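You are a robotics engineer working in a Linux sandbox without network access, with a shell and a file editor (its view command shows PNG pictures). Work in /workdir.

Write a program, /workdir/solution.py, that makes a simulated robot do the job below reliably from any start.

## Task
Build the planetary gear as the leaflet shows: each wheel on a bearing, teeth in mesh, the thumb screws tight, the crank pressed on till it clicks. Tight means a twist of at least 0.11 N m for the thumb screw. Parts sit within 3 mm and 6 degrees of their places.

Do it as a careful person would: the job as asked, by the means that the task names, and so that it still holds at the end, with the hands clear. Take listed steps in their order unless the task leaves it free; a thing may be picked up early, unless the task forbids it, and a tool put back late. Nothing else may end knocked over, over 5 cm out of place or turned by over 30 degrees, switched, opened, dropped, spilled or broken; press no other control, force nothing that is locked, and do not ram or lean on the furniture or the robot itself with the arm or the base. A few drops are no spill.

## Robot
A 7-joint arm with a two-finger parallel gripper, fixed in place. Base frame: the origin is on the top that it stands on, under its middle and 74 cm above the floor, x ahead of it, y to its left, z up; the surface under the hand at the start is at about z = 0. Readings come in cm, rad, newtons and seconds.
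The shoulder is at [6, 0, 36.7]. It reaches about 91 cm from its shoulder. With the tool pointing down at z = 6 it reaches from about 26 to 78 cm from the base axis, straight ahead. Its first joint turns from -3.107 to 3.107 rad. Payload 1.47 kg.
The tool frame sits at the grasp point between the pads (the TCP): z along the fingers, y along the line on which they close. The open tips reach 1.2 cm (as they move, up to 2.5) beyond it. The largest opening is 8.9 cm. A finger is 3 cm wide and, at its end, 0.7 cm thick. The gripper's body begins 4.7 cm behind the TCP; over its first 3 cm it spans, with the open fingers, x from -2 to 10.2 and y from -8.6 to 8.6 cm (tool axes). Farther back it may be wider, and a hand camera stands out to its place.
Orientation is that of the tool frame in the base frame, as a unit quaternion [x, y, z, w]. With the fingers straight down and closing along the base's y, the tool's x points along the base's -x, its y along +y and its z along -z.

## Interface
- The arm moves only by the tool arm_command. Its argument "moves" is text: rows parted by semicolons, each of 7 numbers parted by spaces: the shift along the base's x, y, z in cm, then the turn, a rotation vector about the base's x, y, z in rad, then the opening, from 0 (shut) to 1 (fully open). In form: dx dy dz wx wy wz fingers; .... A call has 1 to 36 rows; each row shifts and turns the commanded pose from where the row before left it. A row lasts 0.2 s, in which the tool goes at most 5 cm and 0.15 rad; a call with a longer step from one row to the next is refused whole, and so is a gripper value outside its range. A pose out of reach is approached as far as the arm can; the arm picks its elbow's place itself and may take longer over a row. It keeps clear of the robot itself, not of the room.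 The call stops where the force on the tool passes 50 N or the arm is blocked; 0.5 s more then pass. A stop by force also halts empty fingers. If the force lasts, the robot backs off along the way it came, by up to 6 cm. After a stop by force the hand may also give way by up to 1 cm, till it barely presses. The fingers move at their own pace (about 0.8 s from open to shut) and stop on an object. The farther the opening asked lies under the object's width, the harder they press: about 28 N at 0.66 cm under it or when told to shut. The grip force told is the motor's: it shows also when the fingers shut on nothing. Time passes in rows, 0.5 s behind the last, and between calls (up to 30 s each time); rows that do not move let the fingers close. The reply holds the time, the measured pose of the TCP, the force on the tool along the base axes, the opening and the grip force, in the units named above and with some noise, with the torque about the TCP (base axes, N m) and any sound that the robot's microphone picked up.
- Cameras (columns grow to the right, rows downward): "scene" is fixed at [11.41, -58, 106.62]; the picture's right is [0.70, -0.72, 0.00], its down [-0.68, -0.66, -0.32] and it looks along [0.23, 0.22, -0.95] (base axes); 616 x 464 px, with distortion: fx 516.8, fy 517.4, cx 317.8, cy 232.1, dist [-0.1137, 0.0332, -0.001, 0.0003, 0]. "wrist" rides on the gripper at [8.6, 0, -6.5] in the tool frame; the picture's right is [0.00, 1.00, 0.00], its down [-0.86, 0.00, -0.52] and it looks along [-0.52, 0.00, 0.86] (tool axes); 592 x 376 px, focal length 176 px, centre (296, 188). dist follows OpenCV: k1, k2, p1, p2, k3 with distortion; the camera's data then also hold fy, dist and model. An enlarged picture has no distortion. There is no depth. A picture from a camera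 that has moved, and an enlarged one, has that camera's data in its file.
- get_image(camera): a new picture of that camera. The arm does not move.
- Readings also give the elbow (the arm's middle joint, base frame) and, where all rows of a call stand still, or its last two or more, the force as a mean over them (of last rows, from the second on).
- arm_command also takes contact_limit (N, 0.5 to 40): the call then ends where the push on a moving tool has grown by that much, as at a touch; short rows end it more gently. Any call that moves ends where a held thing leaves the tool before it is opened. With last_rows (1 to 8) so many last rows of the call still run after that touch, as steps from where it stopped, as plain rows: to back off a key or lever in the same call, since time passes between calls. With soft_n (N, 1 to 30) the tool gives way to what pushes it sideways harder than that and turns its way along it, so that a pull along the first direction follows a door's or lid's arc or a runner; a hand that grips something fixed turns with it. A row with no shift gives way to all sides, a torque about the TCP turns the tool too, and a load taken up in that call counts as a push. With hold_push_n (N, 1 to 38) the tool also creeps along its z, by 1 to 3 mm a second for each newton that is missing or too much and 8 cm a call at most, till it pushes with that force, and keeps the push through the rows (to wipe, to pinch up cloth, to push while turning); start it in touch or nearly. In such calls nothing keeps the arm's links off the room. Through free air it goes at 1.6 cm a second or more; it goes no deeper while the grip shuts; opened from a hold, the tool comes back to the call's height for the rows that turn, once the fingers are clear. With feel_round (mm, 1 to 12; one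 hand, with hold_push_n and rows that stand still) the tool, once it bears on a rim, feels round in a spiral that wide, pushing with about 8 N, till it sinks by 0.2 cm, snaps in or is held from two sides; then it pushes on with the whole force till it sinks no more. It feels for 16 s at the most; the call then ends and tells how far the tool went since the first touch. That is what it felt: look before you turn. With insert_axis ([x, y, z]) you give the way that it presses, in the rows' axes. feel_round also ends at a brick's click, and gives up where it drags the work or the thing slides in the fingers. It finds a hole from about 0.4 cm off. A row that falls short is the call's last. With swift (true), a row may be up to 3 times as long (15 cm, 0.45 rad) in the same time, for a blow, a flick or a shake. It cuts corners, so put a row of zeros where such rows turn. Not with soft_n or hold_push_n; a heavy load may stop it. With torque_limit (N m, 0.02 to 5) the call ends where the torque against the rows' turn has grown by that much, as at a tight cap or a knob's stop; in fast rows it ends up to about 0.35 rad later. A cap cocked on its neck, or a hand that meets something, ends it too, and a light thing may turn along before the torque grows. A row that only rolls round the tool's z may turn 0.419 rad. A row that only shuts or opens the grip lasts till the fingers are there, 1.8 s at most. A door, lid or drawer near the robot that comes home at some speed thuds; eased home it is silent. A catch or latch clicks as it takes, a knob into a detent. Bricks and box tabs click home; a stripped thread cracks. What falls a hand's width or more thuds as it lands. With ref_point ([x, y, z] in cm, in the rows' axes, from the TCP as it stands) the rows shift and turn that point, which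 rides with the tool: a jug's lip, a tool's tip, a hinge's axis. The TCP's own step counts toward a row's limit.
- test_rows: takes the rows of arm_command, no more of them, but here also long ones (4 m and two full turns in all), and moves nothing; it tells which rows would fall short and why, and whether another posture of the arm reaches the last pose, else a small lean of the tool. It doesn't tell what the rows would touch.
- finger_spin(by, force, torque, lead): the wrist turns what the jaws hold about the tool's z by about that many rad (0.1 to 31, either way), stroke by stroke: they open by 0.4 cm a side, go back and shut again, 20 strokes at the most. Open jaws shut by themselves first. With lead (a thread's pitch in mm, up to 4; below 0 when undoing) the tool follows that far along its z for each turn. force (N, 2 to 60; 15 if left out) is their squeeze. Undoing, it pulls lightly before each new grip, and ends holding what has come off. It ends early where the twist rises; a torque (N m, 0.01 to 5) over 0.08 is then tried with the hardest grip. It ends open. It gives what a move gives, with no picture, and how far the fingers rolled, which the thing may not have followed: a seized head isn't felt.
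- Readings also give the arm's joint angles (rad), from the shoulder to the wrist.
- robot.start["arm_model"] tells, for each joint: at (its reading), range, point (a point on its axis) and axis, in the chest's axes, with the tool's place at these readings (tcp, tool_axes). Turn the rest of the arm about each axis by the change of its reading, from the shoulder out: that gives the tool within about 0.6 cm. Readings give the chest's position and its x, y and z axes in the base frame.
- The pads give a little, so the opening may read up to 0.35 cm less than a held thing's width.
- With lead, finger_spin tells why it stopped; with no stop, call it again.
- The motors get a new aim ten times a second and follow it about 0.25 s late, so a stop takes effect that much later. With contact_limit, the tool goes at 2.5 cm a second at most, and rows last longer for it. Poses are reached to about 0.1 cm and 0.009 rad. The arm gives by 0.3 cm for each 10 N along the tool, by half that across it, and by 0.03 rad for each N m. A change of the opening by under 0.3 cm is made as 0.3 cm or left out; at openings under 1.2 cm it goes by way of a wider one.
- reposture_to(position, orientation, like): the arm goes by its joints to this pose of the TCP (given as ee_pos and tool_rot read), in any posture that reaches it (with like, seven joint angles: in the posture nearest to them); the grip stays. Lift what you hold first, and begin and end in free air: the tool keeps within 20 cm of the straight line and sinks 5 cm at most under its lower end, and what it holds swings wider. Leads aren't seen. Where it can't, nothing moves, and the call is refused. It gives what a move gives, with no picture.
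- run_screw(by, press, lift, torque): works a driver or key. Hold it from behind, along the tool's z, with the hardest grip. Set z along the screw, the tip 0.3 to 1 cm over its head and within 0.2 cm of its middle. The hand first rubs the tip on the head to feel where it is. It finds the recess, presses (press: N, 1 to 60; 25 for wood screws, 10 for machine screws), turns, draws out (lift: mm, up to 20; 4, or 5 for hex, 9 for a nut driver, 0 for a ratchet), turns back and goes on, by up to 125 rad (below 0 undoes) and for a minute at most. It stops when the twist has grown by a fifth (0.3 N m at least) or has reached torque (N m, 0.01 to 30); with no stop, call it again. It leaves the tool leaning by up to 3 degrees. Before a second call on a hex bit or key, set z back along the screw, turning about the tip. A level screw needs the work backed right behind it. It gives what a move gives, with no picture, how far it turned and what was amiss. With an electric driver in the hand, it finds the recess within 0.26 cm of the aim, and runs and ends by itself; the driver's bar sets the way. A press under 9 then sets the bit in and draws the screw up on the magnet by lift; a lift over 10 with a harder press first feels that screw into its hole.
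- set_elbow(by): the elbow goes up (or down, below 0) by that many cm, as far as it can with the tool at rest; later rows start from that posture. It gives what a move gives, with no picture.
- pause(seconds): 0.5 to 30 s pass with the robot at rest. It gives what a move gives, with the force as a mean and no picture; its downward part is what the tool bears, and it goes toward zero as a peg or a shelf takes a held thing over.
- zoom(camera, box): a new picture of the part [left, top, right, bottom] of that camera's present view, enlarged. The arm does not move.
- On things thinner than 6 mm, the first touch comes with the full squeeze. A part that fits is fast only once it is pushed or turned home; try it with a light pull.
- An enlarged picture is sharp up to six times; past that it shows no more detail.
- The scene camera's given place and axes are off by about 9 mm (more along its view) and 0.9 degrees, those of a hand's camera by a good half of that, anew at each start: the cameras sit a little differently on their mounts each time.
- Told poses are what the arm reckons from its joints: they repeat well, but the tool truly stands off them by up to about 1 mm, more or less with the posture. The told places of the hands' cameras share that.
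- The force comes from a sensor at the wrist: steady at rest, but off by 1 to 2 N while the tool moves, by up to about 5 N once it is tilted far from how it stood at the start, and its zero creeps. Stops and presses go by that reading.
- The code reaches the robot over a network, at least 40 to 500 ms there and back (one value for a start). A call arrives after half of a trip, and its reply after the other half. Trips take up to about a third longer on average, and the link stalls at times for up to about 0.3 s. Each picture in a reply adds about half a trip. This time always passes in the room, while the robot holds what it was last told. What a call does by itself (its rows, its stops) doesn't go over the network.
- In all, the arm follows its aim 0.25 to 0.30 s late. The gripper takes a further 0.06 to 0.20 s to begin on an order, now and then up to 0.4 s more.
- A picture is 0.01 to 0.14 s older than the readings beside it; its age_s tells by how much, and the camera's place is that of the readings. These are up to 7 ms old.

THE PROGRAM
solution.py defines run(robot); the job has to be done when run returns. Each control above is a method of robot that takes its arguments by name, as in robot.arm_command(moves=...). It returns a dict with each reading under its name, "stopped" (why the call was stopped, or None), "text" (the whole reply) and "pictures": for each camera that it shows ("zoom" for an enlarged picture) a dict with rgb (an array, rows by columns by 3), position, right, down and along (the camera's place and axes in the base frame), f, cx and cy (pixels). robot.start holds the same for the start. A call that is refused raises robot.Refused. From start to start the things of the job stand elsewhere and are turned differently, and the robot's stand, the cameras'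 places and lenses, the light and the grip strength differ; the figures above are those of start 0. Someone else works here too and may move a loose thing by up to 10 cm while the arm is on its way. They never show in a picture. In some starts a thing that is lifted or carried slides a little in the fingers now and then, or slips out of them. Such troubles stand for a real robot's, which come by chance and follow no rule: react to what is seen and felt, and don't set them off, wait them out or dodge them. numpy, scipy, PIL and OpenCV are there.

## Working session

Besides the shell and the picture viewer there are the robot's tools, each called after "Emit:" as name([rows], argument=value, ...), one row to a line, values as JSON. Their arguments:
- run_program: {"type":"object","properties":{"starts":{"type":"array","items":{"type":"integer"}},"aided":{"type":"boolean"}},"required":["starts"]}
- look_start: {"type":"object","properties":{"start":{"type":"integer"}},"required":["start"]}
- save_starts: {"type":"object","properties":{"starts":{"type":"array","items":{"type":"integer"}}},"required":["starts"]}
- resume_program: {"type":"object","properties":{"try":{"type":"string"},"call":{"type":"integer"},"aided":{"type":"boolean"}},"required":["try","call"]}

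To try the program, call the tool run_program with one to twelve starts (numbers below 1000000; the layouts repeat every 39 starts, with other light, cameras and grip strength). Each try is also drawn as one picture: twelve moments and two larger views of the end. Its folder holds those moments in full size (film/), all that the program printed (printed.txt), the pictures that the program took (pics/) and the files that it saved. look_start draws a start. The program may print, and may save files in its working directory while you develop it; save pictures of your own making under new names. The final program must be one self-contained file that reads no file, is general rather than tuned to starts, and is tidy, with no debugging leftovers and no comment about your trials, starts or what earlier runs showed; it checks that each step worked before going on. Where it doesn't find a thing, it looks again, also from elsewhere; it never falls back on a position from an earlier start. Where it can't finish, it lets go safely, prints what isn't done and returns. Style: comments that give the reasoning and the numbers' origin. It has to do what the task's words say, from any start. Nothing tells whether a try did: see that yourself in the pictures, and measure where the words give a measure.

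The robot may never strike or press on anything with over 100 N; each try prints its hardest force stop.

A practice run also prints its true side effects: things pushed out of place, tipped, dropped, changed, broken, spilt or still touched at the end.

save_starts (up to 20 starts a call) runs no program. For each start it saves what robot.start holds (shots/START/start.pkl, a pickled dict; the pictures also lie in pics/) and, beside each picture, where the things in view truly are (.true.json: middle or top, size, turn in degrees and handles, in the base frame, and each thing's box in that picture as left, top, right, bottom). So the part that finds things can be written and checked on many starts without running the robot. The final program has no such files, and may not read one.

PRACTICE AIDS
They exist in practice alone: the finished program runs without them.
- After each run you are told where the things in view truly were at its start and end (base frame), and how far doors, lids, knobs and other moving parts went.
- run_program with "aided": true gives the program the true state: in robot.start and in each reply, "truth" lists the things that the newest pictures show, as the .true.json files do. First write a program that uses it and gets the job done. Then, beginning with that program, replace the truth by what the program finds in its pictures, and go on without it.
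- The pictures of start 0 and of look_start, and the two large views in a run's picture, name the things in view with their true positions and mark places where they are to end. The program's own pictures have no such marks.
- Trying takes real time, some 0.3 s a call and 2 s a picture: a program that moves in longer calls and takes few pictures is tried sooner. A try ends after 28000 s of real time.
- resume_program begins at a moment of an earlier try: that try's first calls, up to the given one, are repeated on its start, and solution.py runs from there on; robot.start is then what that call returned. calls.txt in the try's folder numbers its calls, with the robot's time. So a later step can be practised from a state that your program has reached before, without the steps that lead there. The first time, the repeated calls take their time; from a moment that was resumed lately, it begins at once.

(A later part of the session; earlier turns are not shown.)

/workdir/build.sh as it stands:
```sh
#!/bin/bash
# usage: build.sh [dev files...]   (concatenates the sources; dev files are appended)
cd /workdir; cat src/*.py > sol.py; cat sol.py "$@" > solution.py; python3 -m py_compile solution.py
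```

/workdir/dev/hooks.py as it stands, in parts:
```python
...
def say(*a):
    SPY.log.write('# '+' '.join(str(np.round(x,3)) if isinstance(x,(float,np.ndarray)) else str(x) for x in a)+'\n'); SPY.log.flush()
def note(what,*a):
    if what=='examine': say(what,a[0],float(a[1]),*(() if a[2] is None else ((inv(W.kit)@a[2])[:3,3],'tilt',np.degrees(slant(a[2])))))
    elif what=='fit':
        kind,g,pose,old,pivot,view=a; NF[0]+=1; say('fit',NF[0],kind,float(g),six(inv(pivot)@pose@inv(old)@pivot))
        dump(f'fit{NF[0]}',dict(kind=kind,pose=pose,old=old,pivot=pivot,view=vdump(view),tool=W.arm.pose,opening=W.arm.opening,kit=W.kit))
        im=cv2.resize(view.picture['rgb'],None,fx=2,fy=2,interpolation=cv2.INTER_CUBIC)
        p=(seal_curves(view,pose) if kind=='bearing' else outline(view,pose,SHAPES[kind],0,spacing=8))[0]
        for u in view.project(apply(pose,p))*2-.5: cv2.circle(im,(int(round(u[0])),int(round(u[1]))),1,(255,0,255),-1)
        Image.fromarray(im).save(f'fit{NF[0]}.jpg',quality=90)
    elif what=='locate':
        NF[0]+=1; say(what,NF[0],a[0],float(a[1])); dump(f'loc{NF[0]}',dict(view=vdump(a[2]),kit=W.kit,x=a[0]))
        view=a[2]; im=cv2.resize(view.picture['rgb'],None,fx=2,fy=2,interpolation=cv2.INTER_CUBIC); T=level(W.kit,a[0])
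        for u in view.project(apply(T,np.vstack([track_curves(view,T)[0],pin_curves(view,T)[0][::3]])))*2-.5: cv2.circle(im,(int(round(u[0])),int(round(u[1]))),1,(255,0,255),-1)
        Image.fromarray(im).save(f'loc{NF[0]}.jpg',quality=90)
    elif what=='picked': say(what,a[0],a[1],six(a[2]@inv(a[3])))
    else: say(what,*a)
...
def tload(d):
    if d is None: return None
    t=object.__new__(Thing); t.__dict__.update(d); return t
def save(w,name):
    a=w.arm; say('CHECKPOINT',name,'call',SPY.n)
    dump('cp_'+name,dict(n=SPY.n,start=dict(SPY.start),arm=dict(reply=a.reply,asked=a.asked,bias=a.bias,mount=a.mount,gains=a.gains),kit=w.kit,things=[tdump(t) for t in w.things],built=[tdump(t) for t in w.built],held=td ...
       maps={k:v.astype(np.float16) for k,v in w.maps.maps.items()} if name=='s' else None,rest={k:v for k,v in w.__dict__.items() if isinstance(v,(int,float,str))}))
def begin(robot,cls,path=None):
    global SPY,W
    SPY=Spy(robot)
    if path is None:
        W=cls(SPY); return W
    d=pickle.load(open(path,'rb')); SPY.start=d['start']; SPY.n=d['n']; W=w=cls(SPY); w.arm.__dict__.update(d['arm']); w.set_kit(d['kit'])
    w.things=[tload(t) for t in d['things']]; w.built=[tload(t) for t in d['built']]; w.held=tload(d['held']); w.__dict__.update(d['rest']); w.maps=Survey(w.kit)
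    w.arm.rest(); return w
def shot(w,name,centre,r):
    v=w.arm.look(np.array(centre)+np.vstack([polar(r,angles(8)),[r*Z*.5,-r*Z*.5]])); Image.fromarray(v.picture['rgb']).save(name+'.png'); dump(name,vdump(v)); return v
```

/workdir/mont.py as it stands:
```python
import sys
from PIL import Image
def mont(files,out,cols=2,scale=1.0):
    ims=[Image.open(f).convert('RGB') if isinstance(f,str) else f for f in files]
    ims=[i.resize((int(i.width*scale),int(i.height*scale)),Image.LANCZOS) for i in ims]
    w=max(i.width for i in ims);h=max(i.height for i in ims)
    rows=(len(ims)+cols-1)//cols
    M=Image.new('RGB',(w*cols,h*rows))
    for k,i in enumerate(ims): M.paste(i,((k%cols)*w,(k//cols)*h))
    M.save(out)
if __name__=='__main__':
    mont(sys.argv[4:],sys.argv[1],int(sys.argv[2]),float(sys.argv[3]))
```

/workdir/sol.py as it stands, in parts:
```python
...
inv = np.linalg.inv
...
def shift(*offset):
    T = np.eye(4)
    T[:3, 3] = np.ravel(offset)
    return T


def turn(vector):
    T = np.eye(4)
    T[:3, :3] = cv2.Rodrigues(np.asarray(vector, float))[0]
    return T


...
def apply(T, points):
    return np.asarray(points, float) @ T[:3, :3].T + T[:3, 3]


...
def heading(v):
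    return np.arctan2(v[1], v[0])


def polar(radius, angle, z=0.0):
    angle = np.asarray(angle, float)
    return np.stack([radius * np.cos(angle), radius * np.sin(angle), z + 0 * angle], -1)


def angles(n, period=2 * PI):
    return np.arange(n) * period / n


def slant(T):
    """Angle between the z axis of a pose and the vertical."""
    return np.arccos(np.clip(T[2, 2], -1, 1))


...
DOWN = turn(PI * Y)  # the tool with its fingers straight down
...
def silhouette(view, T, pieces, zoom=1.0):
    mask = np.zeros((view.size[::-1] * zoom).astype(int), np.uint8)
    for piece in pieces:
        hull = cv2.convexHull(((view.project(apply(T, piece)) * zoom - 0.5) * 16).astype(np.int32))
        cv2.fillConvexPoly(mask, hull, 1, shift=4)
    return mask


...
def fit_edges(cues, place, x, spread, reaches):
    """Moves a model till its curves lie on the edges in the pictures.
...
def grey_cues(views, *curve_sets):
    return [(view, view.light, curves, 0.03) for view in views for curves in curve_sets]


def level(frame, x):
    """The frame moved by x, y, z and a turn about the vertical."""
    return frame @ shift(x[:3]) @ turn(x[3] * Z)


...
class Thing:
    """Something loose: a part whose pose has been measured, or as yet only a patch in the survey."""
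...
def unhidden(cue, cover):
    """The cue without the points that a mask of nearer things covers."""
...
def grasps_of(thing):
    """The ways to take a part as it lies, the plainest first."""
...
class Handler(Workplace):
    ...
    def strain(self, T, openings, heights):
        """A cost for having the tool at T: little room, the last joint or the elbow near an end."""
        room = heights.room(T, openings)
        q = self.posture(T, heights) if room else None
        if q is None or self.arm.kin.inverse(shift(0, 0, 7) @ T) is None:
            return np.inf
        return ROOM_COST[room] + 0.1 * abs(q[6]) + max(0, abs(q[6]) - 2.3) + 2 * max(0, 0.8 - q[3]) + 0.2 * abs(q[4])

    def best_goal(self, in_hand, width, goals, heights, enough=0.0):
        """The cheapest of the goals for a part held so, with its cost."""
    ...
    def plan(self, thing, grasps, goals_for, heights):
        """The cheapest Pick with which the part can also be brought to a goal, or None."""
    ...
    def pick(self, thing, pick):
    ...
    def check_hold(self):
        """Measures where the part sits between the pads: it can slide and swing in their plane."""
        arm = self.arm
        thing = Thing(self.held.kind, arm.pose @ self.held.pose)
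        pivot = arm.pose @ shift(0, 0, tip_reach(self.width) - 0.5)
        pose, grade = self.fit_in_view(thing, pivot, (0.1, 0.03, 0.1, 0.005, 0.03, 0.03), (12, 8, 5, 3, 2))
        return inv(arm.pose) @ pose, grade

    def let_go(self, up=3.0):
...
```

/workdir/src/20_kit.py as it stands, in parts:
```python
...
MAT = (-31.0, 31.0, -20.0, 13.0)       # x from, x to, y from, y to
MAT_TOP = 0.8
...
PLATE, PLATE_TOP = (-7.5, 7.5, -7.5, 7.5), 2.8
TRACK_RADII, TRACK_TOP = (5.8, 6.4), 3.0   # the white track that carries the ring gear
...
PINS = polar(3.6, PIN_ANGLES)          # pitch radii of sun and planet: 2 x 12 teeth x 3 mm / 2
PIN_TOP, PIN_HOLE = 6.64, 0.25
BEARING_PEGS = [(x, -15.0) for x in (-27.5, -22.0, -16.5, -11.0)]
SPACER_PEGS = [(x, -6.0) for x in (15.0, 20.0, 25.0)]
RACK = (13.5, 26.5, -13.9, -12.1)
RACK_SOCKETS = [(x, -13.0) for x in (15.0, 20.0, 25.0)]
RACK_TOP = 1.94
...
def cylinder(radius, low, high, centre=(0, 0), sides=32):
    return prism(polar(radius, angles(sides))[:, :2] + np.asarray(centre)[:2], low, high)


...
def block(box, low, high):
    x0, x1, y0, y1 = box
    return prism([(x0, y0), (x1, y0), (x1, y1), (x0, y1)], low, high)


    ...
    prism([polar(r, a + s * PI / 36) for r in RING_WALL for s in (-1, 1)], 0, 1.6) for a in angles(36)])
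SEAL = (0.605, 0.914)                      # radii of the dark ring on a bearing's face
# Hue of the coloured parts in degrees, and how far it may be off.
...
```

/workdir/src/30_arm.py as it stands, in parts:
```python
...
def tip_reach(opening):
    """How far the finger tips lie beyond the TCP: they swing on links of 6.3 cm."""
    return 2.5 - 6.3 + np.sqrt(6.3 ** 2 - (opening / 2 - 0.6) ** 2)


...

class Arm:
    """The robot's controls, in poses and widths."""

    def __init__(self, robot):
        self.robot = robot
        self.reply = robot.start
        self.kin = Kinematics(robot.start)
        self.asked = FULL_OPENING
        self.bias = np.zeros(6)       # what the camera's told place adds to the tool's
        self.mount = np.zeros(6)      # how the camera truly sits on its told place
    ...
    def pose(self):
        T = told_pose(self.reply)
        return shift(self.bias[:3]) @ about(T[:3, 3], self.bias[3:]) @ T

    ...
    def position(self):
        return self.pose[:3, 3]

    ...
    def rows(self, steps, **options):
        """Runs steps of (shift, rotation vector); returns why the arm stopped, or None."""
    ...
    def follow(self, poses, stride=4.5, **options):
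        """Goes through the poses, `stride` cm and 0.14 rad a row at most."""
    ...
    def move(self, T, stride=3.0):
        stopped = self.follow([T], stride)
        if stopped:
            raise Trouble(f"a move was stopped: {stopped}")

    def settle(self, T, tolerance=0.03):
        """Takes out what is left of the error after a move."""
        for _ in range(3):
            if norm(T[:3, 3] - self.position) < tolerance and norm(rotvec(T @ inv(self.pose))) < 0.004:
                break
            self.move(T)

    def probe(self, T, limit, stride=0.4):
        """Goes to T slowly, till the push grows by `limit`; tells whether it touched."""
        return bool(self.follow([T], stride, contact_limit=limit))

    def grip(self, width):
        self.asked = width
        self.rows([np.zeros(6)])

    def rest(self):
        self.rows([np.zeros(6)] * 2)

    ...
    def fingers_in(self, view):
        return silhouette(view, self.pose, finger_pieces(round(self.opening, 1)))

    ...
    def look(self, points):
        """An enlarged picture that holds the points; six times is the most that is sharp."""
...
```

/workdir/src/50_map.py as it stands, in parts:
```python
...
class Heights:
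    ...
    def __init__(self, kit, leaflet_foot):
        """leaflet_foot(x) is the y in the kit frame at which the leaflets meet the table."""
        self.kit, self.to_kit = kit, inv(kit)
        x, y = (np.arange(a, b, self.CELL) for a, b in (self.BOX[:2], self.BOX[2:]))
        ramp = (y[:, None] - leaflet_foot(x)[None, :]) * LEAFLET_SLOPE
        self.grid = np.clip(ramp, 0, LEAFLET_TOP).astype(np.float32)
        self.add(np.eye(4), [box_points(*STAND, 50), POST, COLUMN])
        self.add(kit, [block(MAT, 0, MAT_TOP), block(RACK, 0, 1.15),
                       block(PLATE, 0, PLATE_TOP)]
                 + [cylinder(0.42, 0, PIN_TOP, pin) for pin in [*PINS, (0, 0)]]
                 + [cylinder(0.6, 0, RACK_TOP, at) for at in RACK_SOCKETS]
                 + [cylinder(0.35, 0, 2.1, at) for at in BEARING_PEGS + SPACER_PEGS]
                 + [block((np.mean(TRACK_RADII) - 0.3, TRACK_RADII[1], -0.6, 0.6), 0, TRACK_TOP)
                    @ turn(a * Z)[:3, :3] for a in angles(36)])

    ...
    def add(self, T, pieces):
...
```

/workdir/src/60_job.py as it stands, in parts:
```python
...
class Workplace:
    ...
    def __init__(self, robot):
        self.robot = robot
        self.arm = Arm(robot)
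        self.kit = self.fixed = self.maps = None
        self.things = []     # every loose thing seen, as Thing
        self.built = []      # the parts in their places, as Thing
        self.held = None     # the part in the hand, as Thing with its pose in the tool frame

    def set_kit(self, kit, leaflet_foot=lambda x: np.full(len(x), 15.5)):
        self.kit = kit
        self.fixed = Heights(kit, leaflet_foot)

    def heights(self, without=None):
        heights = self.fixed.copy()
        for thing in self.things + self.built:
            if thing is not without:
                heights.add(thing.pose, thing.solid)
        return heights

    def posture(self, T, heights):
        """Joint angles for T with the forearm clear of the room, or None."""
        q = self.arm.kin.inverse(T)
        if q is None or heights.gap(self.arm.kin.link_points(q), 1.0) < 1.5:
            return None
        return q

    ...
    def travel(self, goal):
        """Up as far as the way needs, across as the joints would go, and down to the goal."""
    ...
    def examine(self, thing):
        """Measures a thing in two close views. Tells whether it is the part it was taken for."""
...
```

View /workdir/v/a.png

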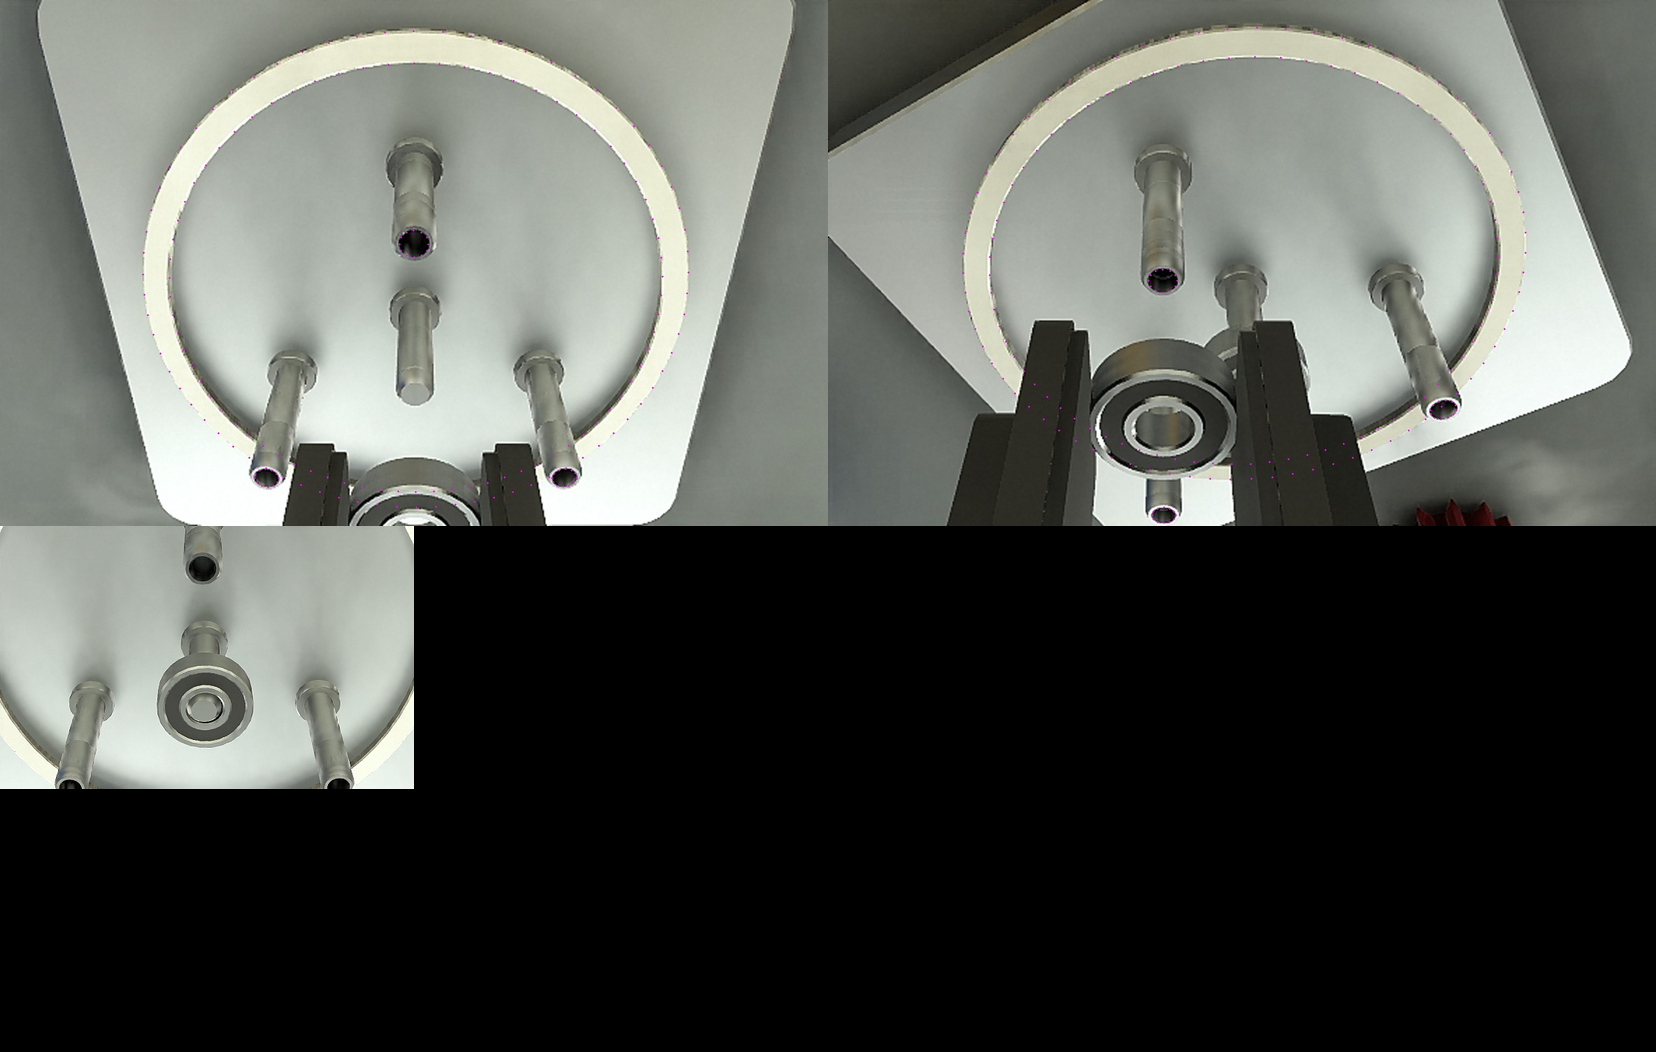

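View /workdir/runs/010_start3/film.png

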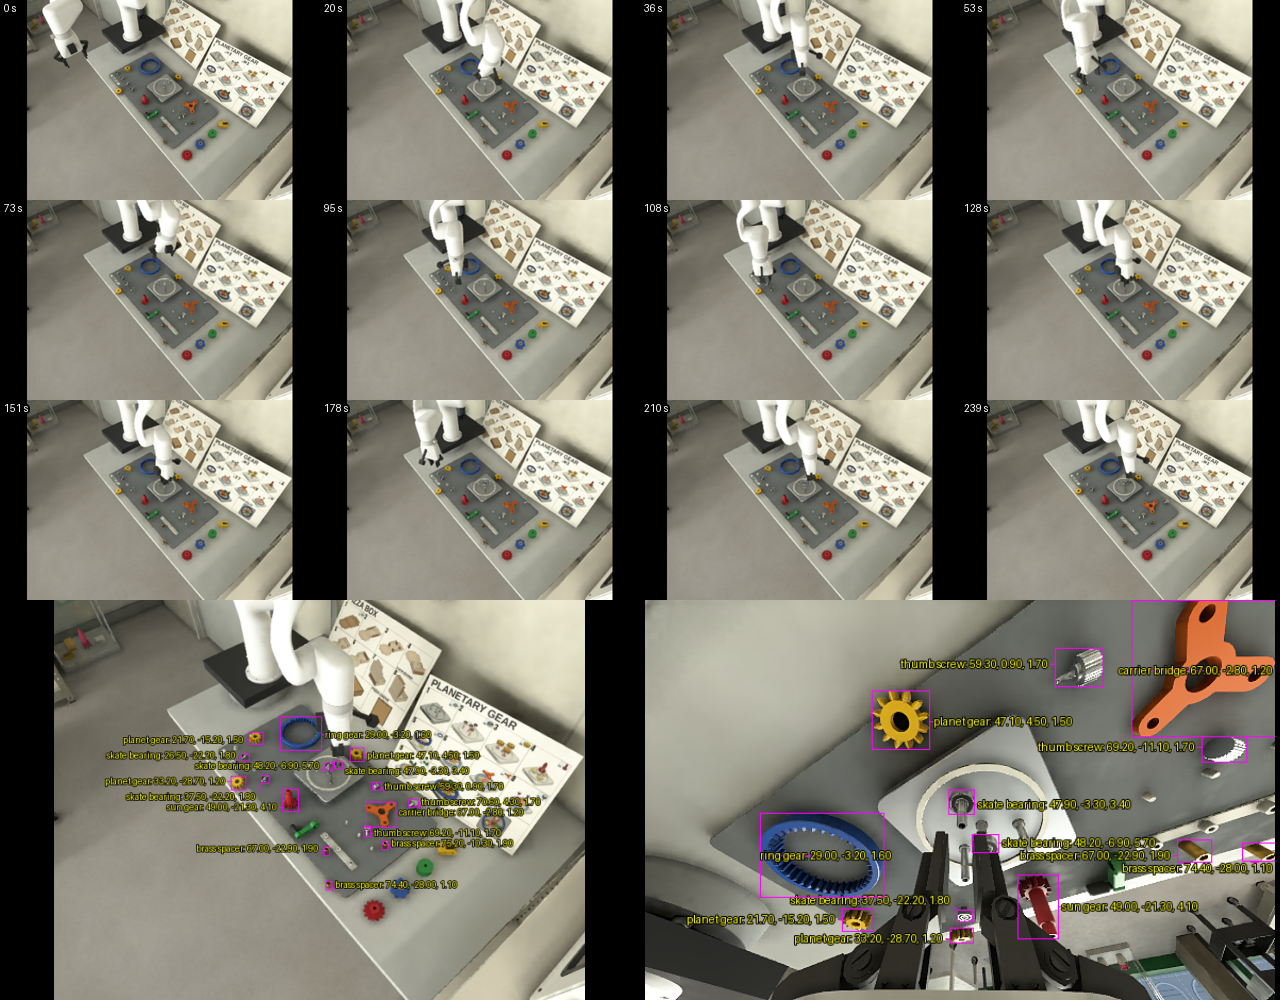

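```bash
cd /workdir && sed 's/q\[[^]]*\]//' runs/009_start3/log.txt | grep -v "^#" | awk '{for(i=1;i<=NF;i++) if($i ~ /^o[0-9]/) printf "%s/%s ", $i,$(i+1)}' | cut -c1-1500; echo
python3 - <<'EOF'
def sub(p,a,b,n=1):
    s=open(p).read(); assert a in s,(p,a); open(p,'w').write(s.replace(a,b) if n==0 else s.replace(a,b,n))
sub('src/20_kit.py','SEAL = (0.605','''SOLIDS["base"] = ([block(PLATE, MAT_TOP, PLATE_TOP)] + [cylinder(0.42, PLATE_TOP, PIN_TOP, pin) for pin in [*PINS, (0, 0)]]
                  + [apply(turn(a * Z), block((*TRACK_RADII, -0.6, 0.6), PLATE_TOP, TRACK_TOP)) for a in angles(36)])
SEAL = (0.605''')
sub('src/50_map.py','''        self.add(kit, [block(MAT, 0, MAT_TOP), block(RACK, 0, 1.15),
                       block(PLATE, 0, PLATE_TOP)]
                 + [cylinder(0.42, 0, PIN_TOP, pin) for pin in [*PINS, (0, 0)]]
                 + [cylinder(0.6, 0, RACK_TOP, at) for at in RACK_SOCKETS]
                 + [cylinder(0.35, 0, 2.1, at) for at in BEARING_PEGS + SPACER_PEGS]
                 + [block((np.mean(TRACK_RADII) - 0.3, TRACK_RADII[1], -0.6, 0.6), 0, TRACK_TOP)
                    @ turn(a * Z)[:3, :3] for a in angles(36)])''','''        self.add(kit, [block(MAT, 0, MAT_TOP), block(RACK, 0, 1.15)]
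                 + [cylinder(0.6, 0, RACK_TOP, at) for at in RACK_SOCKETS]
                 + [cylinder(0.35, 0, 2.1, at) for at in BEARING_PEGS + SPACER_PEGS])''')
sub('src/60_job.py','''        self.kit = self.fixed = self.maps = None
''','''        self.kit = self.fixed = self.maps = None
        self.base = None     # the kit frame as the base plate has it: the plate lies loose on the mat
''')
sub('src/60_job.py','''        self.built = []      # the parts in their places, as Thing''','''        self.built = [Thing("base", np.eye(4))]   # the parts in their places, in the plate's frame''')
sub('src/60_job.py','''        self.kit = kit
        self.fixed''','''        self.kit = self.base = kit
        self.fixed''')
sub('src/60_job.py','''        for thing in self.things + self.built:
            if thing is not without:
                heights.add(thing.pose, thing.solid)
''','''        for frame, things in ((np.eye(4), self.things), (self.base, self.built)):
            for thing in things:
                if thing is not without:
                    heights.add(frame @ thing.pose, thing.solid)
''')
sub('src/30_arm.py','''        stopped = self.follow([T], stride)
        if stopped:
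            raise''','''        stopped = self.follow([T], stride)
        if stopped and LET_SLIP in stopped and self.asked > 0:   # open fingers left what they pressed on
            stopped = self.follow([T], stride)
        if stopped:
            raise''')
sub('src/30_arm.py','''class Arm:
''','''LET_SLIP = "left the tool"   # in the robot's words for a stop


class Arm:
''')
sub('dev/hooks.py',"kit=w.kit,things","kit=w.kit,base=w.base,things")
sub('dev/hooks.py',"w.built=[tload(t) for t in d['built']]; ","w.built=[tload(t) for t in d['built']] or w.built; w.base=d.get('base',w.kit); ")
sub('dev/hooks.py',"kit=W.kit,x=a[0]))","kit=W.base,x=a[0]))")
sub('dev/hooks.py',"T=level(W.kit,a[0])","T=level(W.base,a[0])")
EOF
cat > src/75_fit.py <<'EOF'
# ---------------------------------------------------------------- putting parts in their places

class Fitter(Handler):
    """Brings a held part down onto its seat, and presses it home if it is a tight fit."""

    def locate(self):
        """Measures the base anew from where the hand is: it can creep on the mat, and the arm's
        own error differs by a millimetre from posture to posture."""
        arm = self.arm
        view = arm.look(apply(self.base, np.vstack([polar(6.8, angles(12), TRACK_TOP), PINS + PIN_TOP * Z])))
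        low = high = arm.fingers_in(view)
        if self.held:
            low = high = low | silhouette(view, arm.pose @ self.held.pose, self.held.solid)
        for thing in self.built[1:]:
            mask = silhouette(view, self.base @ thing.pose, thing.solid)
            low, high = low | mask, high | mask if thing.kind in ("sun", "screw") else high
        track, pins = grey_cues([view], track_curves, pin_curves)
        x, share = fit_edges([unhidden(track, low), unhidden(pins, high)], lambda x: level(self.base, x), np.zeros(4),
                             np.array([0.2, 0.2, 0.1, 0.01]), (8, 5, 3, 2, 2))
        note("locate", x, share, view)
        self.base = level(self.base, x)

    def push(self, seat, limit, stride=0.3):
        """From a light touch, pushes straight down in short steps till the TCP bottoms at the
        height `seat` or the force reaches the limit; then eases off. Returns the height reached.

        Under load the arm springs mostly about its shoulder, so outwards as well as up, and would
        drag the base along: each step allows for that and gives way to the side force."""
        arm = self.arm
        arm.rest()
        zero, spring, loading = arm.force, np.zeros(3), 1.0
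        lever = arm.position - arm.kin.shoulder
        inwards = 0.8 * lever[2] * lever[:2] / (lever[:2] @ lever[:2])
        for _ in range(45):
            force, before = arm.force - zero, arm.position
            if force[2] > limit:
                break
            down = np.clip((limit + 1 - force[2]) * 0.04, 0.06, stride)   # the arm yields 0.4 mm/N
            step = np.r_[np.clip(0.02 * force[:2], -0.15, 0.15) + loading * down * inwards, -down]
            stopped = arm.rows([np.r_[step, 0, 0, 0], np.zeros(6), np.zeros(6)])
            spring = np.zeros(3) if stopped else spring + step - (arm.position - before)
            loading = np.clip(1 - 1.5 * (before - arm.position)[2] / down, 0, 1)
            note("step", arm.position[2] - seat, arm.force - zero, arm.position[:2], arm.opening, arm.reply.get("sound", ""))
            if stopped and LET_SLIP not in stopped:
                break
            if loading > 0.6 and arm.force[2] - zero[2] > force[2] + 10 * down and arm.position[2] < seat + 0.15:
                break
        reached = arm.position[2]
        arm.rows([np.r_[-spring / 3, 0, 0, 0]] * 3)
        return reached

    def press(self, part, top, opening, start):
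        """Presses a part home with the finger tips, which bear on it `top` above its underside.
        It stands at most `start` above its seat. Returns how far above the seat it ended."""
        arm, heights = self.arm, self.heights(part)
        outwards = heading(self.base[:3, 3] - arm.kin.shoulder) - heading((self.base @ part.pose)[:3, 0])

        def tool(roll):
            return self.base @ part.pose @ shift(0, 0, top + tip_reach(opening)) @ turn((outwards + roll) * Z) @ DOWN

        # The tips hold best against side forces that run across their closing axis.
        roll = min(angles(24), key=lambda a: self.strain(tool(a), (opening,), heights) + 2 * abs(np.sin(a)))
        arm.move(shift(0, 0, max(0, tool(roll)[2, 3] + start + 1.5 - arm.position[2])) @ arm.pose)
        arm.grip(opening)
        arm.move(shift(0, 0, start + 2.0) @ tool(roll))
        self.locate()
        T = tool(roll)
        arm.move(shift(0, 0, start + 0.4) @ T)
        arm.settle(shift(0, 0, start + 0.4) @ T, 0.06)
        arm.probe(shift(0, 0, -0.3) @ T, 3)
        left = self.push(T[2, 3], 44) - T[2, 3]
        arm.move(shift(0, 0, start + 2.0 - left) @ arm.pose, 1.0)
        return left
EOF
cat > dev/xp.py <<'EOF'
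def get(w,kind,goals,standing=False):
    for thing in sorted([t for t in w.things if t.kind==kind],key=lambda t:-t.merit):
        if w.examine(thing) and slant(thing.pose)<0.7: break
    H=w.heights(thing); t0=time.time()
    p=w.plan(thing,[g for g in grasps_of(thing) if g.plumb],lambda g:[w.base@g for g in goals],H); say('plan',time.time()-t0,p and p.grasp.cost,p and p.opening)
    w.pick(thing,p)
def put(w,goals,entry,press=None,hover=2.5,limit=12):
    arm=w.arm; c,goal=w.best_goal(w.held.pose,w.width,[w.base@g for g in goals],w.heights()); say('goal',c); seat=inv(w.base)@goal
    w.travel(shift(0,0,entry+hover)@goal@inv(w.held.pose))
    h,g=w.check_hold(); w.locate(); goal=w.base@seat
    T=goal@inv(h); arm.move(shift(0,0,entry+.2)@T); arm.settle(shift(0,0,entry+.2)@T)
    def rel(): return (arm.pose@h)[:3,3]-goal[:3,3]
    say('entry',rel())
    arm.probe(shift(0,0,-.3)@T,3); say('probe',rel(),arm.force)
    left=w.push(T[2,3],limit,.2)-T[2,3]; say('pushed',left,rel(),arm.force)
    t=w.let_go(.1); t.pose=seat; w.built.append(t)
    if left>.15 and press:
        left=w.press(t,press[1],press[0],left+.3); say('pressed',left,arm.force)
    arm.move(shift(0,0,15-arm.position[2])@arm.pose)
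    return t
EOF
cat > dev/e8.py <<'EOF'
def run(robot):
    w=begin(robot,Fitter,'/workdir/runs/007_start3/cp_s.pkl')
    for i,pin in enumerate([np.zeros(3),*PINS]):
        goals=[shift(pin+3.05*Z)@turn(a*Z) for a in angles(24)]
        get(w,'bearing',goals); put(w,goals,PIN_TOP-3.05,(1.2,.7)); shot(w,f'b{i}',apply(w.base,pin+4*Z),3)
    w.arm.rest(); save(w,'b')
    for i,pin in enumerate(PINS):
        goals=[shift(pin+3.05*Z)@turn(a*Z) for a in angles(12)]
        get(w,'planet',goals); put(w,goals,PIN_TOP-3.05,(1.5,1.4),3.2); shot(w,f'p{i}',apply(w.base,pin+4*Z),4)
    w.arm.rest(); save(w,'p')
EOF
./build.sh dev/hooks.py dev/xp.py dev/e8.py
```

```text
o2.76/g0.1 o0.92/g0.0 o0.92/g0.0 o0.92/g0.0 o0.92/g0.0 o0.92/g0.0 o0.92/g0.1 o0.92/g0.0 o0.92/g0.1 o0.92/g0.0 o0.92/g0.0 o0.97/g1.8 o0.97/g0.5 o0.97/g0.6 o0.97/g0.3 o0.97/g0.7 o0.97/g1.2 o0.97/g1.4 o0.97/g0.6 o0.97/g0.8 o0.97/g0.3 o0.97/g0.0 o0.97/g1.0 o0.97/g0.4 o0.97/g0.1 o0.97/g0.4 o0.97/g0.7 o0.97/g0.7 o0.97/g0.7 o0.97/g1.1 o0.92/g0.1 o4.92/g0.0 o1.03/g0.1 o1.03/g0.0 o1.03/g0.1 o1.03/g0.1 o1.03/g0.0 o1.03/g0.0 o1.03/g0.2 o1.03/g0.2 o1.03/g0.1 o1.03/g0.7 o1.08/g0.8 o1.56/g4.2 o0.99/g1.8 o0.99/g1.2 o0.99/g2.4 o0.99/g2.9 o1.03/g3.2 o1.08/g3.8 o1.13/g3.7 o1.13/g4.0 o0.97/g0.1 o4.97/g0.1 o0.97/g0.2 o0.97/g0.1 o0.97/g0.0 o0.97/g0.1 o0.97/g0.1 o0.97/g0.0 o0.97/g0.2 o0.97/g0.3 o0.97/g0.7 o0.99/g1.3 o1.03/g1.7 o1.03/g2.5 o1.08/g3.6 o1.08/g3.1 o1.08/g3.0 o1.08/g2.8 o1.08/g2.7 o1.08/g2.6 o1.08/g2.7 o1.08/g2.9 o1.08/g2.4 o1.08/g3.3 o1.03/g2.2 o1.03/g2.9 o1.03/g2.6 o1.03/g1.9 o1.03/g1.3 o1.03/g2.5 o1.03/g1.7 o1.08/g3.0 o1.08/g2.9 o1.08/g3.3 o0.97/g0.1 o4.97/g0.0 o0.92/g0.1 o0.92/g0.1 o0.92/g0.1 o0.92/g0.2 o0.92/g0.0 o0.92/g0.1 o0.92/g0.1 o0.92/g0.1 o0.92/g0.0 o0.92/g0.2 o0.92/g0.1 o0.97/g0.5 o0.97/g0.6 o0.99/g2.0 o0.99/g2.1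 o0.99/g2.8 o0.97/g1.8 o1.03/g2.8 o1.03/g3.0 o1.03/g3.6 o0.99/g2.8 o1.03/g3.0 o0.99/g1.5 o0.97/g1.0 o0.97/g1.5 o0.99/g1.9 o0.99/g1.7 o0.99/g2.1 o0.97/g1.9 o0.97/g1.6 o0.99/g1.8 o0.97/g1.5 o0.97/g1.6 o0.92/g0.1 o4.99/g0.2 o4.99/g0.0 
```

Emit:
resume_program(try="007_start3", call=48, aided=false)

```text
start 3: the program crashed; ended at 446 s after 264 calls; force stops 0; side effects: none; picture: runs/011_start3/film.png
truly, at the start (base frame, cm): skate bearing middle [21.0, -22.2, 1.8], turned 0.0 degrees; skate bearing middle [26.5, -22.2, 1.8], turned 0.0 degrees; skate bearing middle [32.0, -22.2, 1.8], turned 0.0 degrees; skate bearing middle [37.5, -22.2, 1.8], turned 0.0 degrees; planet gear middle [21.7, -15.2, 1.5], turned 0.0 degrees; brass spacer middle [67.0, -22.9, 1.9], turned -33.0 degrees; planet gear middle [33.2, -28.7, 1.2], turned -101.0 degrees; brass spacer middle [75.2, -10.3, 1.9], turned 32.0 degrees; planet gear middle [47.1, 4.5, 1.5], turned -169.0 degrees; brass spacer middle [74.4, -28.0, 1.1], turned 102.0 degrees; sun gear middle [49.0, -21.3, 4.1], turned -23.0 degrees; ring gear middle [29.0, -3.2, 1.6], turned 0.0 degrees; carrier bridge middle [67.0, -2.8, 1.2], turned 0.0 degrees; thumb screw middle [69.2, -11.1, 1.7], turned 46.0 degrees; thumb screw middle [70.6, 4.3, 1.7], turned 177.0 degrees; thumb screw middle [59.3, 0.9, 1.7], turned -98.0 degrees
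truly, at the end (base frame, cm): skate bearing middle [45.2, -1.0, 3.2], turned 85.0 degrees; skate bearing middle [45.4, -9.0, 3.4], turned 51.0 degrees; skate bearing middle [48.5, -7.2, 3.4], turned 135.0 degrees; skate bearing middle [51.6, -9.0, 3.4], turned 17.0 degrees; planet gear middle [21.7, -15.2, 1.5], turned 0.0 degrees; brass spacer middle [67.0, -22.9, 1.9], turned -33.0 degrees; planet gear middle [41.6, -20.2, 1.5], turned -97.0 degrees; brass spacer middle [75.2, -10.3, 1.9], turned 32.0 degrees; planet gear middle [47.1, 4.5, 1.5], turned -169.0 degrees; brass spacer middle [74.4, -28.0, 1.1], turned 102.0 degrees; sun gear middle [49.0, -21.3, 4.1], turned -23.0 degrees; ring gear middle [29.0, -3.2, 1.6], turned 0.0 degrees; carrier bridge middle [67.0, -2.8, 1.2], turned 0.0 degrees; thumb screw middle [69.2, -11.1, 1.7], turned 46.0 degrees; thumb screw middle [70.6, 4.3, 1.7], turned 177.0 degrees; thumb screw middle [59.3, 0.9, 1.7], turned -98.0 degrees
Traceback (most recent call last):
  File "solution.py", line 1658, in run
    get(w,'planet',goals); put(w,goals,PIN_TOP-3.05,(1.5,1.4),3.2); shot(w,f'p{i}',apply(w.base,pin+4*Z),4)
                           ~~~^^^^^^^^^^^^^^^^^^^^^^^^^^^^^^^^^^^^
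  File "solution.py", line 1638, in put
    w.travel(shift(0,0,entry+hover)@goal@inv(w.held.pose))
    ~~~~~~~~^^^^^^^^^^^^^^^^^^^^^^^^^^^^^^^^^^^^^^^^^^^^^^
  File "solution.py", line 1234, in travel
    raise Trouble(f"the way was cut short: {stopped}")
<run_path>.Trouble: the way was cut short: stopped in row 8: the held thing left the tool; the commanded pose is now the measured one
```

```bash
cd /workdir; grep "^#" runs/011_start3/log.txt | grep -v -E "examine|plan |goal|picked|fit" | cut -c3-100 | awk '/^step/{n++; if(n<=22||pl)print; next}/CHECKPOINT b/{pl=1}{print}' | head -120
```

```text
locate 3 [-0.003  0.017  0.002 -0.   ] 0.945
entry [0.017 0.075 3.85 ]
probe [-0.033  0.015  2.77 ] [0.  0.2 0.5]
step 2.77 [-1.1 -0.3  3.6] [48.545 -7.124] 2.21 
step 2.77 [-0.7  0.3  7.2] [48.535 -7.124] 2.21 
step 2.71 [0.3 0.7 8.8] [48.535 -7.124] 2.21 
step 2.67 [-0.8  0.4 12.1] [48.525 -7.124] 2.21 
pushed 2.67 [-0.025  0.025  2.66 ] [ 0.3 -0.4  0.3]
locate 4 [ 0.004 -0.009 -0.012  0.002] 0.945
step 2.758 [-1.7 -0.4  6.4] [48.545 -7.224] 1.2 
step 2.758 [-0.6  0.6 10.9] [48.525 -7.224] 1.2 
step 2.738 [-2.3  0.  17. ] [48.515 -7.214] 1.2 
step 2.578 [ 0.1 -0.8 17.2] [48.485 -7.194] 1.2 
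step 2.478 [-1.6 -0.7 22.4] [48.475 -7.224] 1.2 
step 2.238 [ 0.2 -0.5 22.1] [48.485 -7.214] 1.24 
step 1.928 [ 0.  -0.3 22.5] [48.465 -7.214] 1.24 
step 1.638 [ 0.1  0.1 22.3] [48.475 -7.204] 1.24 
step 1.278 [-0.1 -0.1 22.3] [48.475 -7.214] 1.24 
step 1.008 [ 0.2  0.1 22.1] [48.455 -7.214] 1.24 
step 0.728 [-0.1 -0.2 22.4] [48.465 -7.194] 1.24 
step 0.368 [ 0.3 -0.4 22.3] [48.495 -7.214] 1.24 
step 0.068 [-0.6  0.8 22.5] [48.475 -7.234] 1.24 
step -0.022 [-1.3  0.5 27.1] [48.485 -7.234] 1.24 
step -0.022 [-3.5  0.  33.1] [48.485 -7.234] 1.24 
pressed -0.022 [ 0.2 -0.3  0. ]
locate 7 [ 0.012 -0.007  0.026 -0.001] 0.972
entry [-0.051  0.022  3.807]
probe [ 0.014 -0.041  3.587] [ 0.9 -1.4 -1.6]
step 3.657 [-1.2 -0.4  4.1] [48.525 -3.564] 2.16 
step 3.657 [-0.2 -0.4  7.1] [48.515 -3.564] 2.16 
step 3.667 [ 0.3 -0.2 10.9] [48.515 -3.554] 2.16 
pushed 3.587 [-0.101  0.092  3.597] [-0.3  0.   1.1]
locate 8 [ 0.001 -0.001 -0.023 -0.001] 0.971
pressed -0.985 [ 0.  -0.2 -0.1]
locate 11 [-0.007 -0.017 -0.01   0.002] 0.948
entry [-0.008 -0.118  3.831]
probe [ 0.057 -0.017  3.571] [ 1.1  1.5 -1.3]
pushed 3.551 [ 0.042 -0.026  3.591] [ 0.8  0.6 -1.2]
locate 12 [0.006 0.008 0.021 0.   ] 0.889
pressed -0.047 [-0.1  0.   0. ]
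locate 15 [-0.022  0.011 -0.004 -0.   ] 0.926
entry [ 0.003 -0.086  3.791]
probe [-0.007 -0.056  3.541] [0.3 0.2 0. ]
pushed 3.451 [ 0.025 -0.009  3.442] [ 1.  -0.2  0.6]
locate 16 [ 0.027 -0.008 -0.006 -0.001] 0.86
pressed -0.046 [0.  0.1 0.2]
CHECKPOINT b call 297
```

```bash
cd /workdir && L=runs/011_start3/log.txt; grep -E "^# (fit|picked|goal)" $L | cut -c3-100; sed 's/q\[[^]]*\]//' $L | grep -A16 "# locate 7" | grep -v "^# step" | cut -c1-130;  grep -A22 "# locate 11" $L | grep "# step"; grep -A22 "# locate 15" $L | grep "# step"; tail -8 $L | sed 's/q\[[^]]*\]//' | cut -c1-250; R=runs/011_start3; python3 mont.py v/a.png 2 0.65 $R/fit6.jpg $R/loc7.jpg $R/loc8.jpg $R/fit10.jpg
```

```text
fit 1 bearing 0.917 [-0.029  0.012  0.     0.     0.     0.   ]
picked bearing 2.21 [-0.017 -0.001 -0.03  -0.    -0.007 -0.002]
goal 0.48
fit 2 bearing 0.656 [ 0.025 -0.038  0.006  0.    -0.007  0.001]
fit 5 bearing 0.938 [ 0.05  -0.082 -0.    -0.    -0.     0.   ]
picked bearing 2.16 [-0.007 -0.016  0.018 -0.006  0.001 -0.004]
goal 0.398
fit 6 bearing 0.844 [ 0.032  0.023  0.126  0.     0.019 -0.   ]
fit 9 bearing 0.938 [ 0.021 -0.049 -0.    -0.    -0.    -0.   ]
picked bearing 2.21 [-0.006  0.001 -0.01   0.    -0.005 -0.001]
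goal 0.35
fit 10 bearing 0.75 [-0.022  0.007  0.044 -0.     0.011 -0.   ]
fit 13 bearing 0.969 [ 0.044 -0.029 -0.    -0.    -0.    -0.   ]
picked bearing 2.16 [-0.064 -0.001  0.039 -0.    -0.002  0.004]
goal 0.306
fit 14 bearing 0.958 [-0.059 -0.017  0.028  0.     0.011  0.001]
fit 17 planet 0.895 [-0.02  -0.027 -0.    -0.     0.    -0.002]
picked planet 4.05 [-0.042  0.003  0.013  0.001 -0.002 -0.   ]
goal 0.125
# locate 7 [ 0.012 -0.007  0.026 -0.001] 0.972
140 arm_com 1  t222.3 [48.47 -3.65 9.6] F[0.0 -0.1 0.2] T[0.02 0.0 -0.02] o2.16 g27.9   
141 arm_com 1  t223.3 [48.47 -3.66 9.51] F[-0.1 0.1 -0.3] T[-0.01 -0.01 -0.02] o2.16 g27.8   
142 arm_com 1  t224.2 [48.56 -3.57 9.61] F[0.2 -0.3 0.0] T[0.06 0.02 -0.02] o2.16 g28.3   
143 arm_com 1  t225.2 [48.45 -3.61 9.58] F[0.0 0.0 -0.1] T[0.01 -0.01 -0.02] o2.16 g27.6   
# entry [-0.051  0.022  3.807]
144 arm_com 11 {'contact_limit': 3} t226.3 [48.51 -3.67 9.36] F[0.9 -1.4 -1.6] T[0.01 0.0 -0.02] o2.16 g27.9  stopped in row 2: th
# probe [ 0.014 -0.041  3.587] [ 0.9 -1.4 -1.6]
145 arm_com 2  t227.5 [48.49 -3.65 9.43] F[0.0 0.0 0.2] T[0.01 0.0 -0.01] o2.16 g27.9   
146 arm_com 3  t228.8 [48.45 -3.62 9.43] F[-1.2 -0.4 4.3] T[0.01 0.01 -0.02] o2.16 g27.6   
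147 arm_com 3  t230.2 [48.44 -3.62 9.43] F[-0.2 -0.4 7.3] T[0.0 0.02 -0.01] o2.16 g27.8   
148 arm_com 3  t231.5 [48.44 -3.61 9.44] F[0.3 -0.2 11.1] T[0.04 0.03 -0.01] o2.16 g27.9   
149 arm_com 3  t232.8 [48.42 -3.59 9.4] F[-0.8 0.5 12.1] T[0.01 -0.02 -0.01] o2.16 g28.1   
# step 3.581 [1.  0.1 2.9] [45.525 -8.984] 2.16 
# step 3.581 [ 0.6 -0.8  6.9] [45.525 -8.974] 2.16 
# step 3.571 [ 1.1  0.2 10.2] [45.515 -8.974] 2.16 
# step 3.551 [ 0.2  0.4 13. ] [45.515 -8.964] 2.16 
# step 3.461 [2.4 0.  1.3] [51.805 -9.014] 2.16 
# step 3.461 [0.2 0.2 6.2] [51.805 -9.014] 2.16 
# step 3.461 [-1.8  0.9 10.5] [51.805 -9.014] 2.16 
# step 3.461 [-1.2  0.1 11.9] [51.805 -9.024] 2.16 
# step 3.461 [ 1.4  0.4 10.3] [51.795 -9.024] 2.16 
# step 3.451 [-0.6 -0.4 13.1] [51.805 -9.014] 2.16 
307 arm_com 1  t438.2 [33.14 -29.59 4.53] F[0.1 -0.1 0.2] T[0.01 0.03 -0.01] o5.29 g0.1   
308 arm_com 5 {'contact_limit': 5} t440.0 [33.27 -29.18 2.95] F[0.0 -0.4 0.3] T[0.05 0.02 -0.01] o5.29 g0.0   
309 arm_com 1  t441.1 [33.14 -29.23 2.97] F[0.1 -0.2 -0.1] T[0.05 0.02 -0.01] o5.29 g0.1   
310 arm_com 1  t442.9 [33.13 -29.24 2.95] F[0.0 0.1 0.2] T[0.0 0.02 -0.01] o4.05 g28.2   
# picked planet 4.05 [-0.042  0.003  0.013  0.001 -0.002 -0.   ]
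311 arm_com 2  t444.0 [33.1 -29.56 4.37] F[-0.4 -0.1 -0.4] T[0.04 -0.04 -0.03] o4.05 g27.9   
# goal 0.125
312 arm_com 10  t446.4 [45.57 -13.3 11.42] F[0.1 0.2 0.2] T[0.0 0.01 -0.01] o0.0 g17.6  stopped in row 8: the held thing left the tool; the commanded pose is now the measured one 
```

View /workdir/v/a.png

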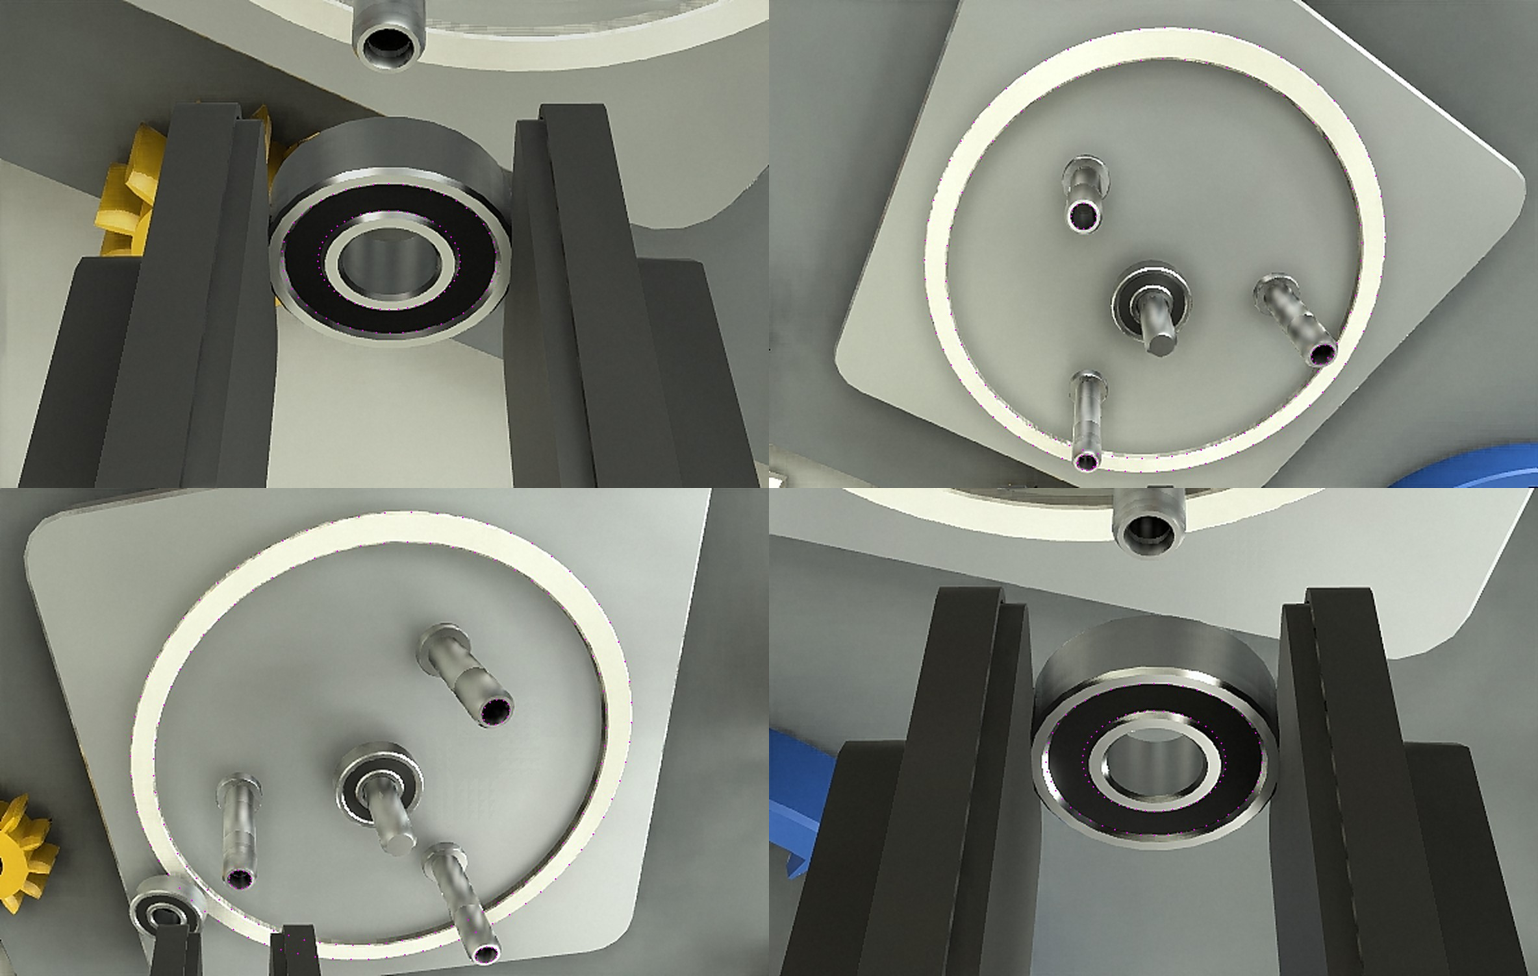

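```bash
cd /workdir && cat > dev/e9.py <<'EOF'
def run(robot):
    w=begin(robot,Fitter,'/workdir/runs/007_start3/cp_s.pkl'); arm=w.arm
    pin=PINS[0]; entry=PIN_TOP-3.05
    goals=[shift(pin+3.05*Z)@turn(a*Z) for a in angles(24)]
    get(w,'bearing',goals)
    c,goal=w.best_goal(w.held.pose,w.width,[w.base@g for g in goals],w.heights()); seat=inv(w.base)@goal
    w.travel(shift(0,0,entry+2.5)@goal@inv(w.held.pose))
    for off,fr,hp in (((0,0),2,10),((.15,0),2,10),((0,.15),3,10),((-.2,0),3,6),((0,-.2),2,14),((.1,.1),1.5,10),((-.1,-.1),0,0),((.1,-.1),0,0)):
        h,g=w.check_hold(); w.held.pose=h; w.locate(); goal=w.base@seat
        T=goal@inv(h); A=shift(*off,entry+.3)@T; arm.move(A); arm.settle(A,.05)
        def rel(): return (arm.pose@h)[:3,3]-goal[:3,3]
        arm.probe(shift(*off,0)@T,2); say('probe',off,rel(),arm.force); t0=arm.reply['t']
        if fr:
            arm.rows([np.zeros(6)]*2,hold_push_n=hp,feel_round=fr); say('feel',fr,hp,rel(),arm.force,arm.reply['t']-t0); say(arm.reply['text'].split('chest')[0][-0:][:0],repr(arm.reply['text'][:60]),repr(arm.reply['text'][-200:]),arm.reply['stopped'],[k for k in arm.reply] if off==(0,0) else '')
        else:
            arm.rows([np.r_[-.1,0,-.18,0,0,0],np.zeros(6),np.zeros(6)]); last=np.zeros(3); say('load',rel(),arm.force)
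            for r in (.1,.2):
                st=[]
                for p in polar(r,angles(8)): st.append(np.r_[p-last,0,0,0]); last=p
                st+=[np.r_[-last,0,0,0],np.zeros(6),np.zeros(6)]; last=np.zeros(3)
                arm.rows(st); say('circle',r,rel(),arm.force)
        arm.move(shift(0,0,.4)@arm.pose); say('up',rel(),arm.force); arm.move(shift(0,0,entry+2.5)@T,1)
    h,g=w.check_hold(); w.locate()
EOF
./build.sh dev/hooks.py dev/xp.py dev/e9.py
```

```text
(no output)
```

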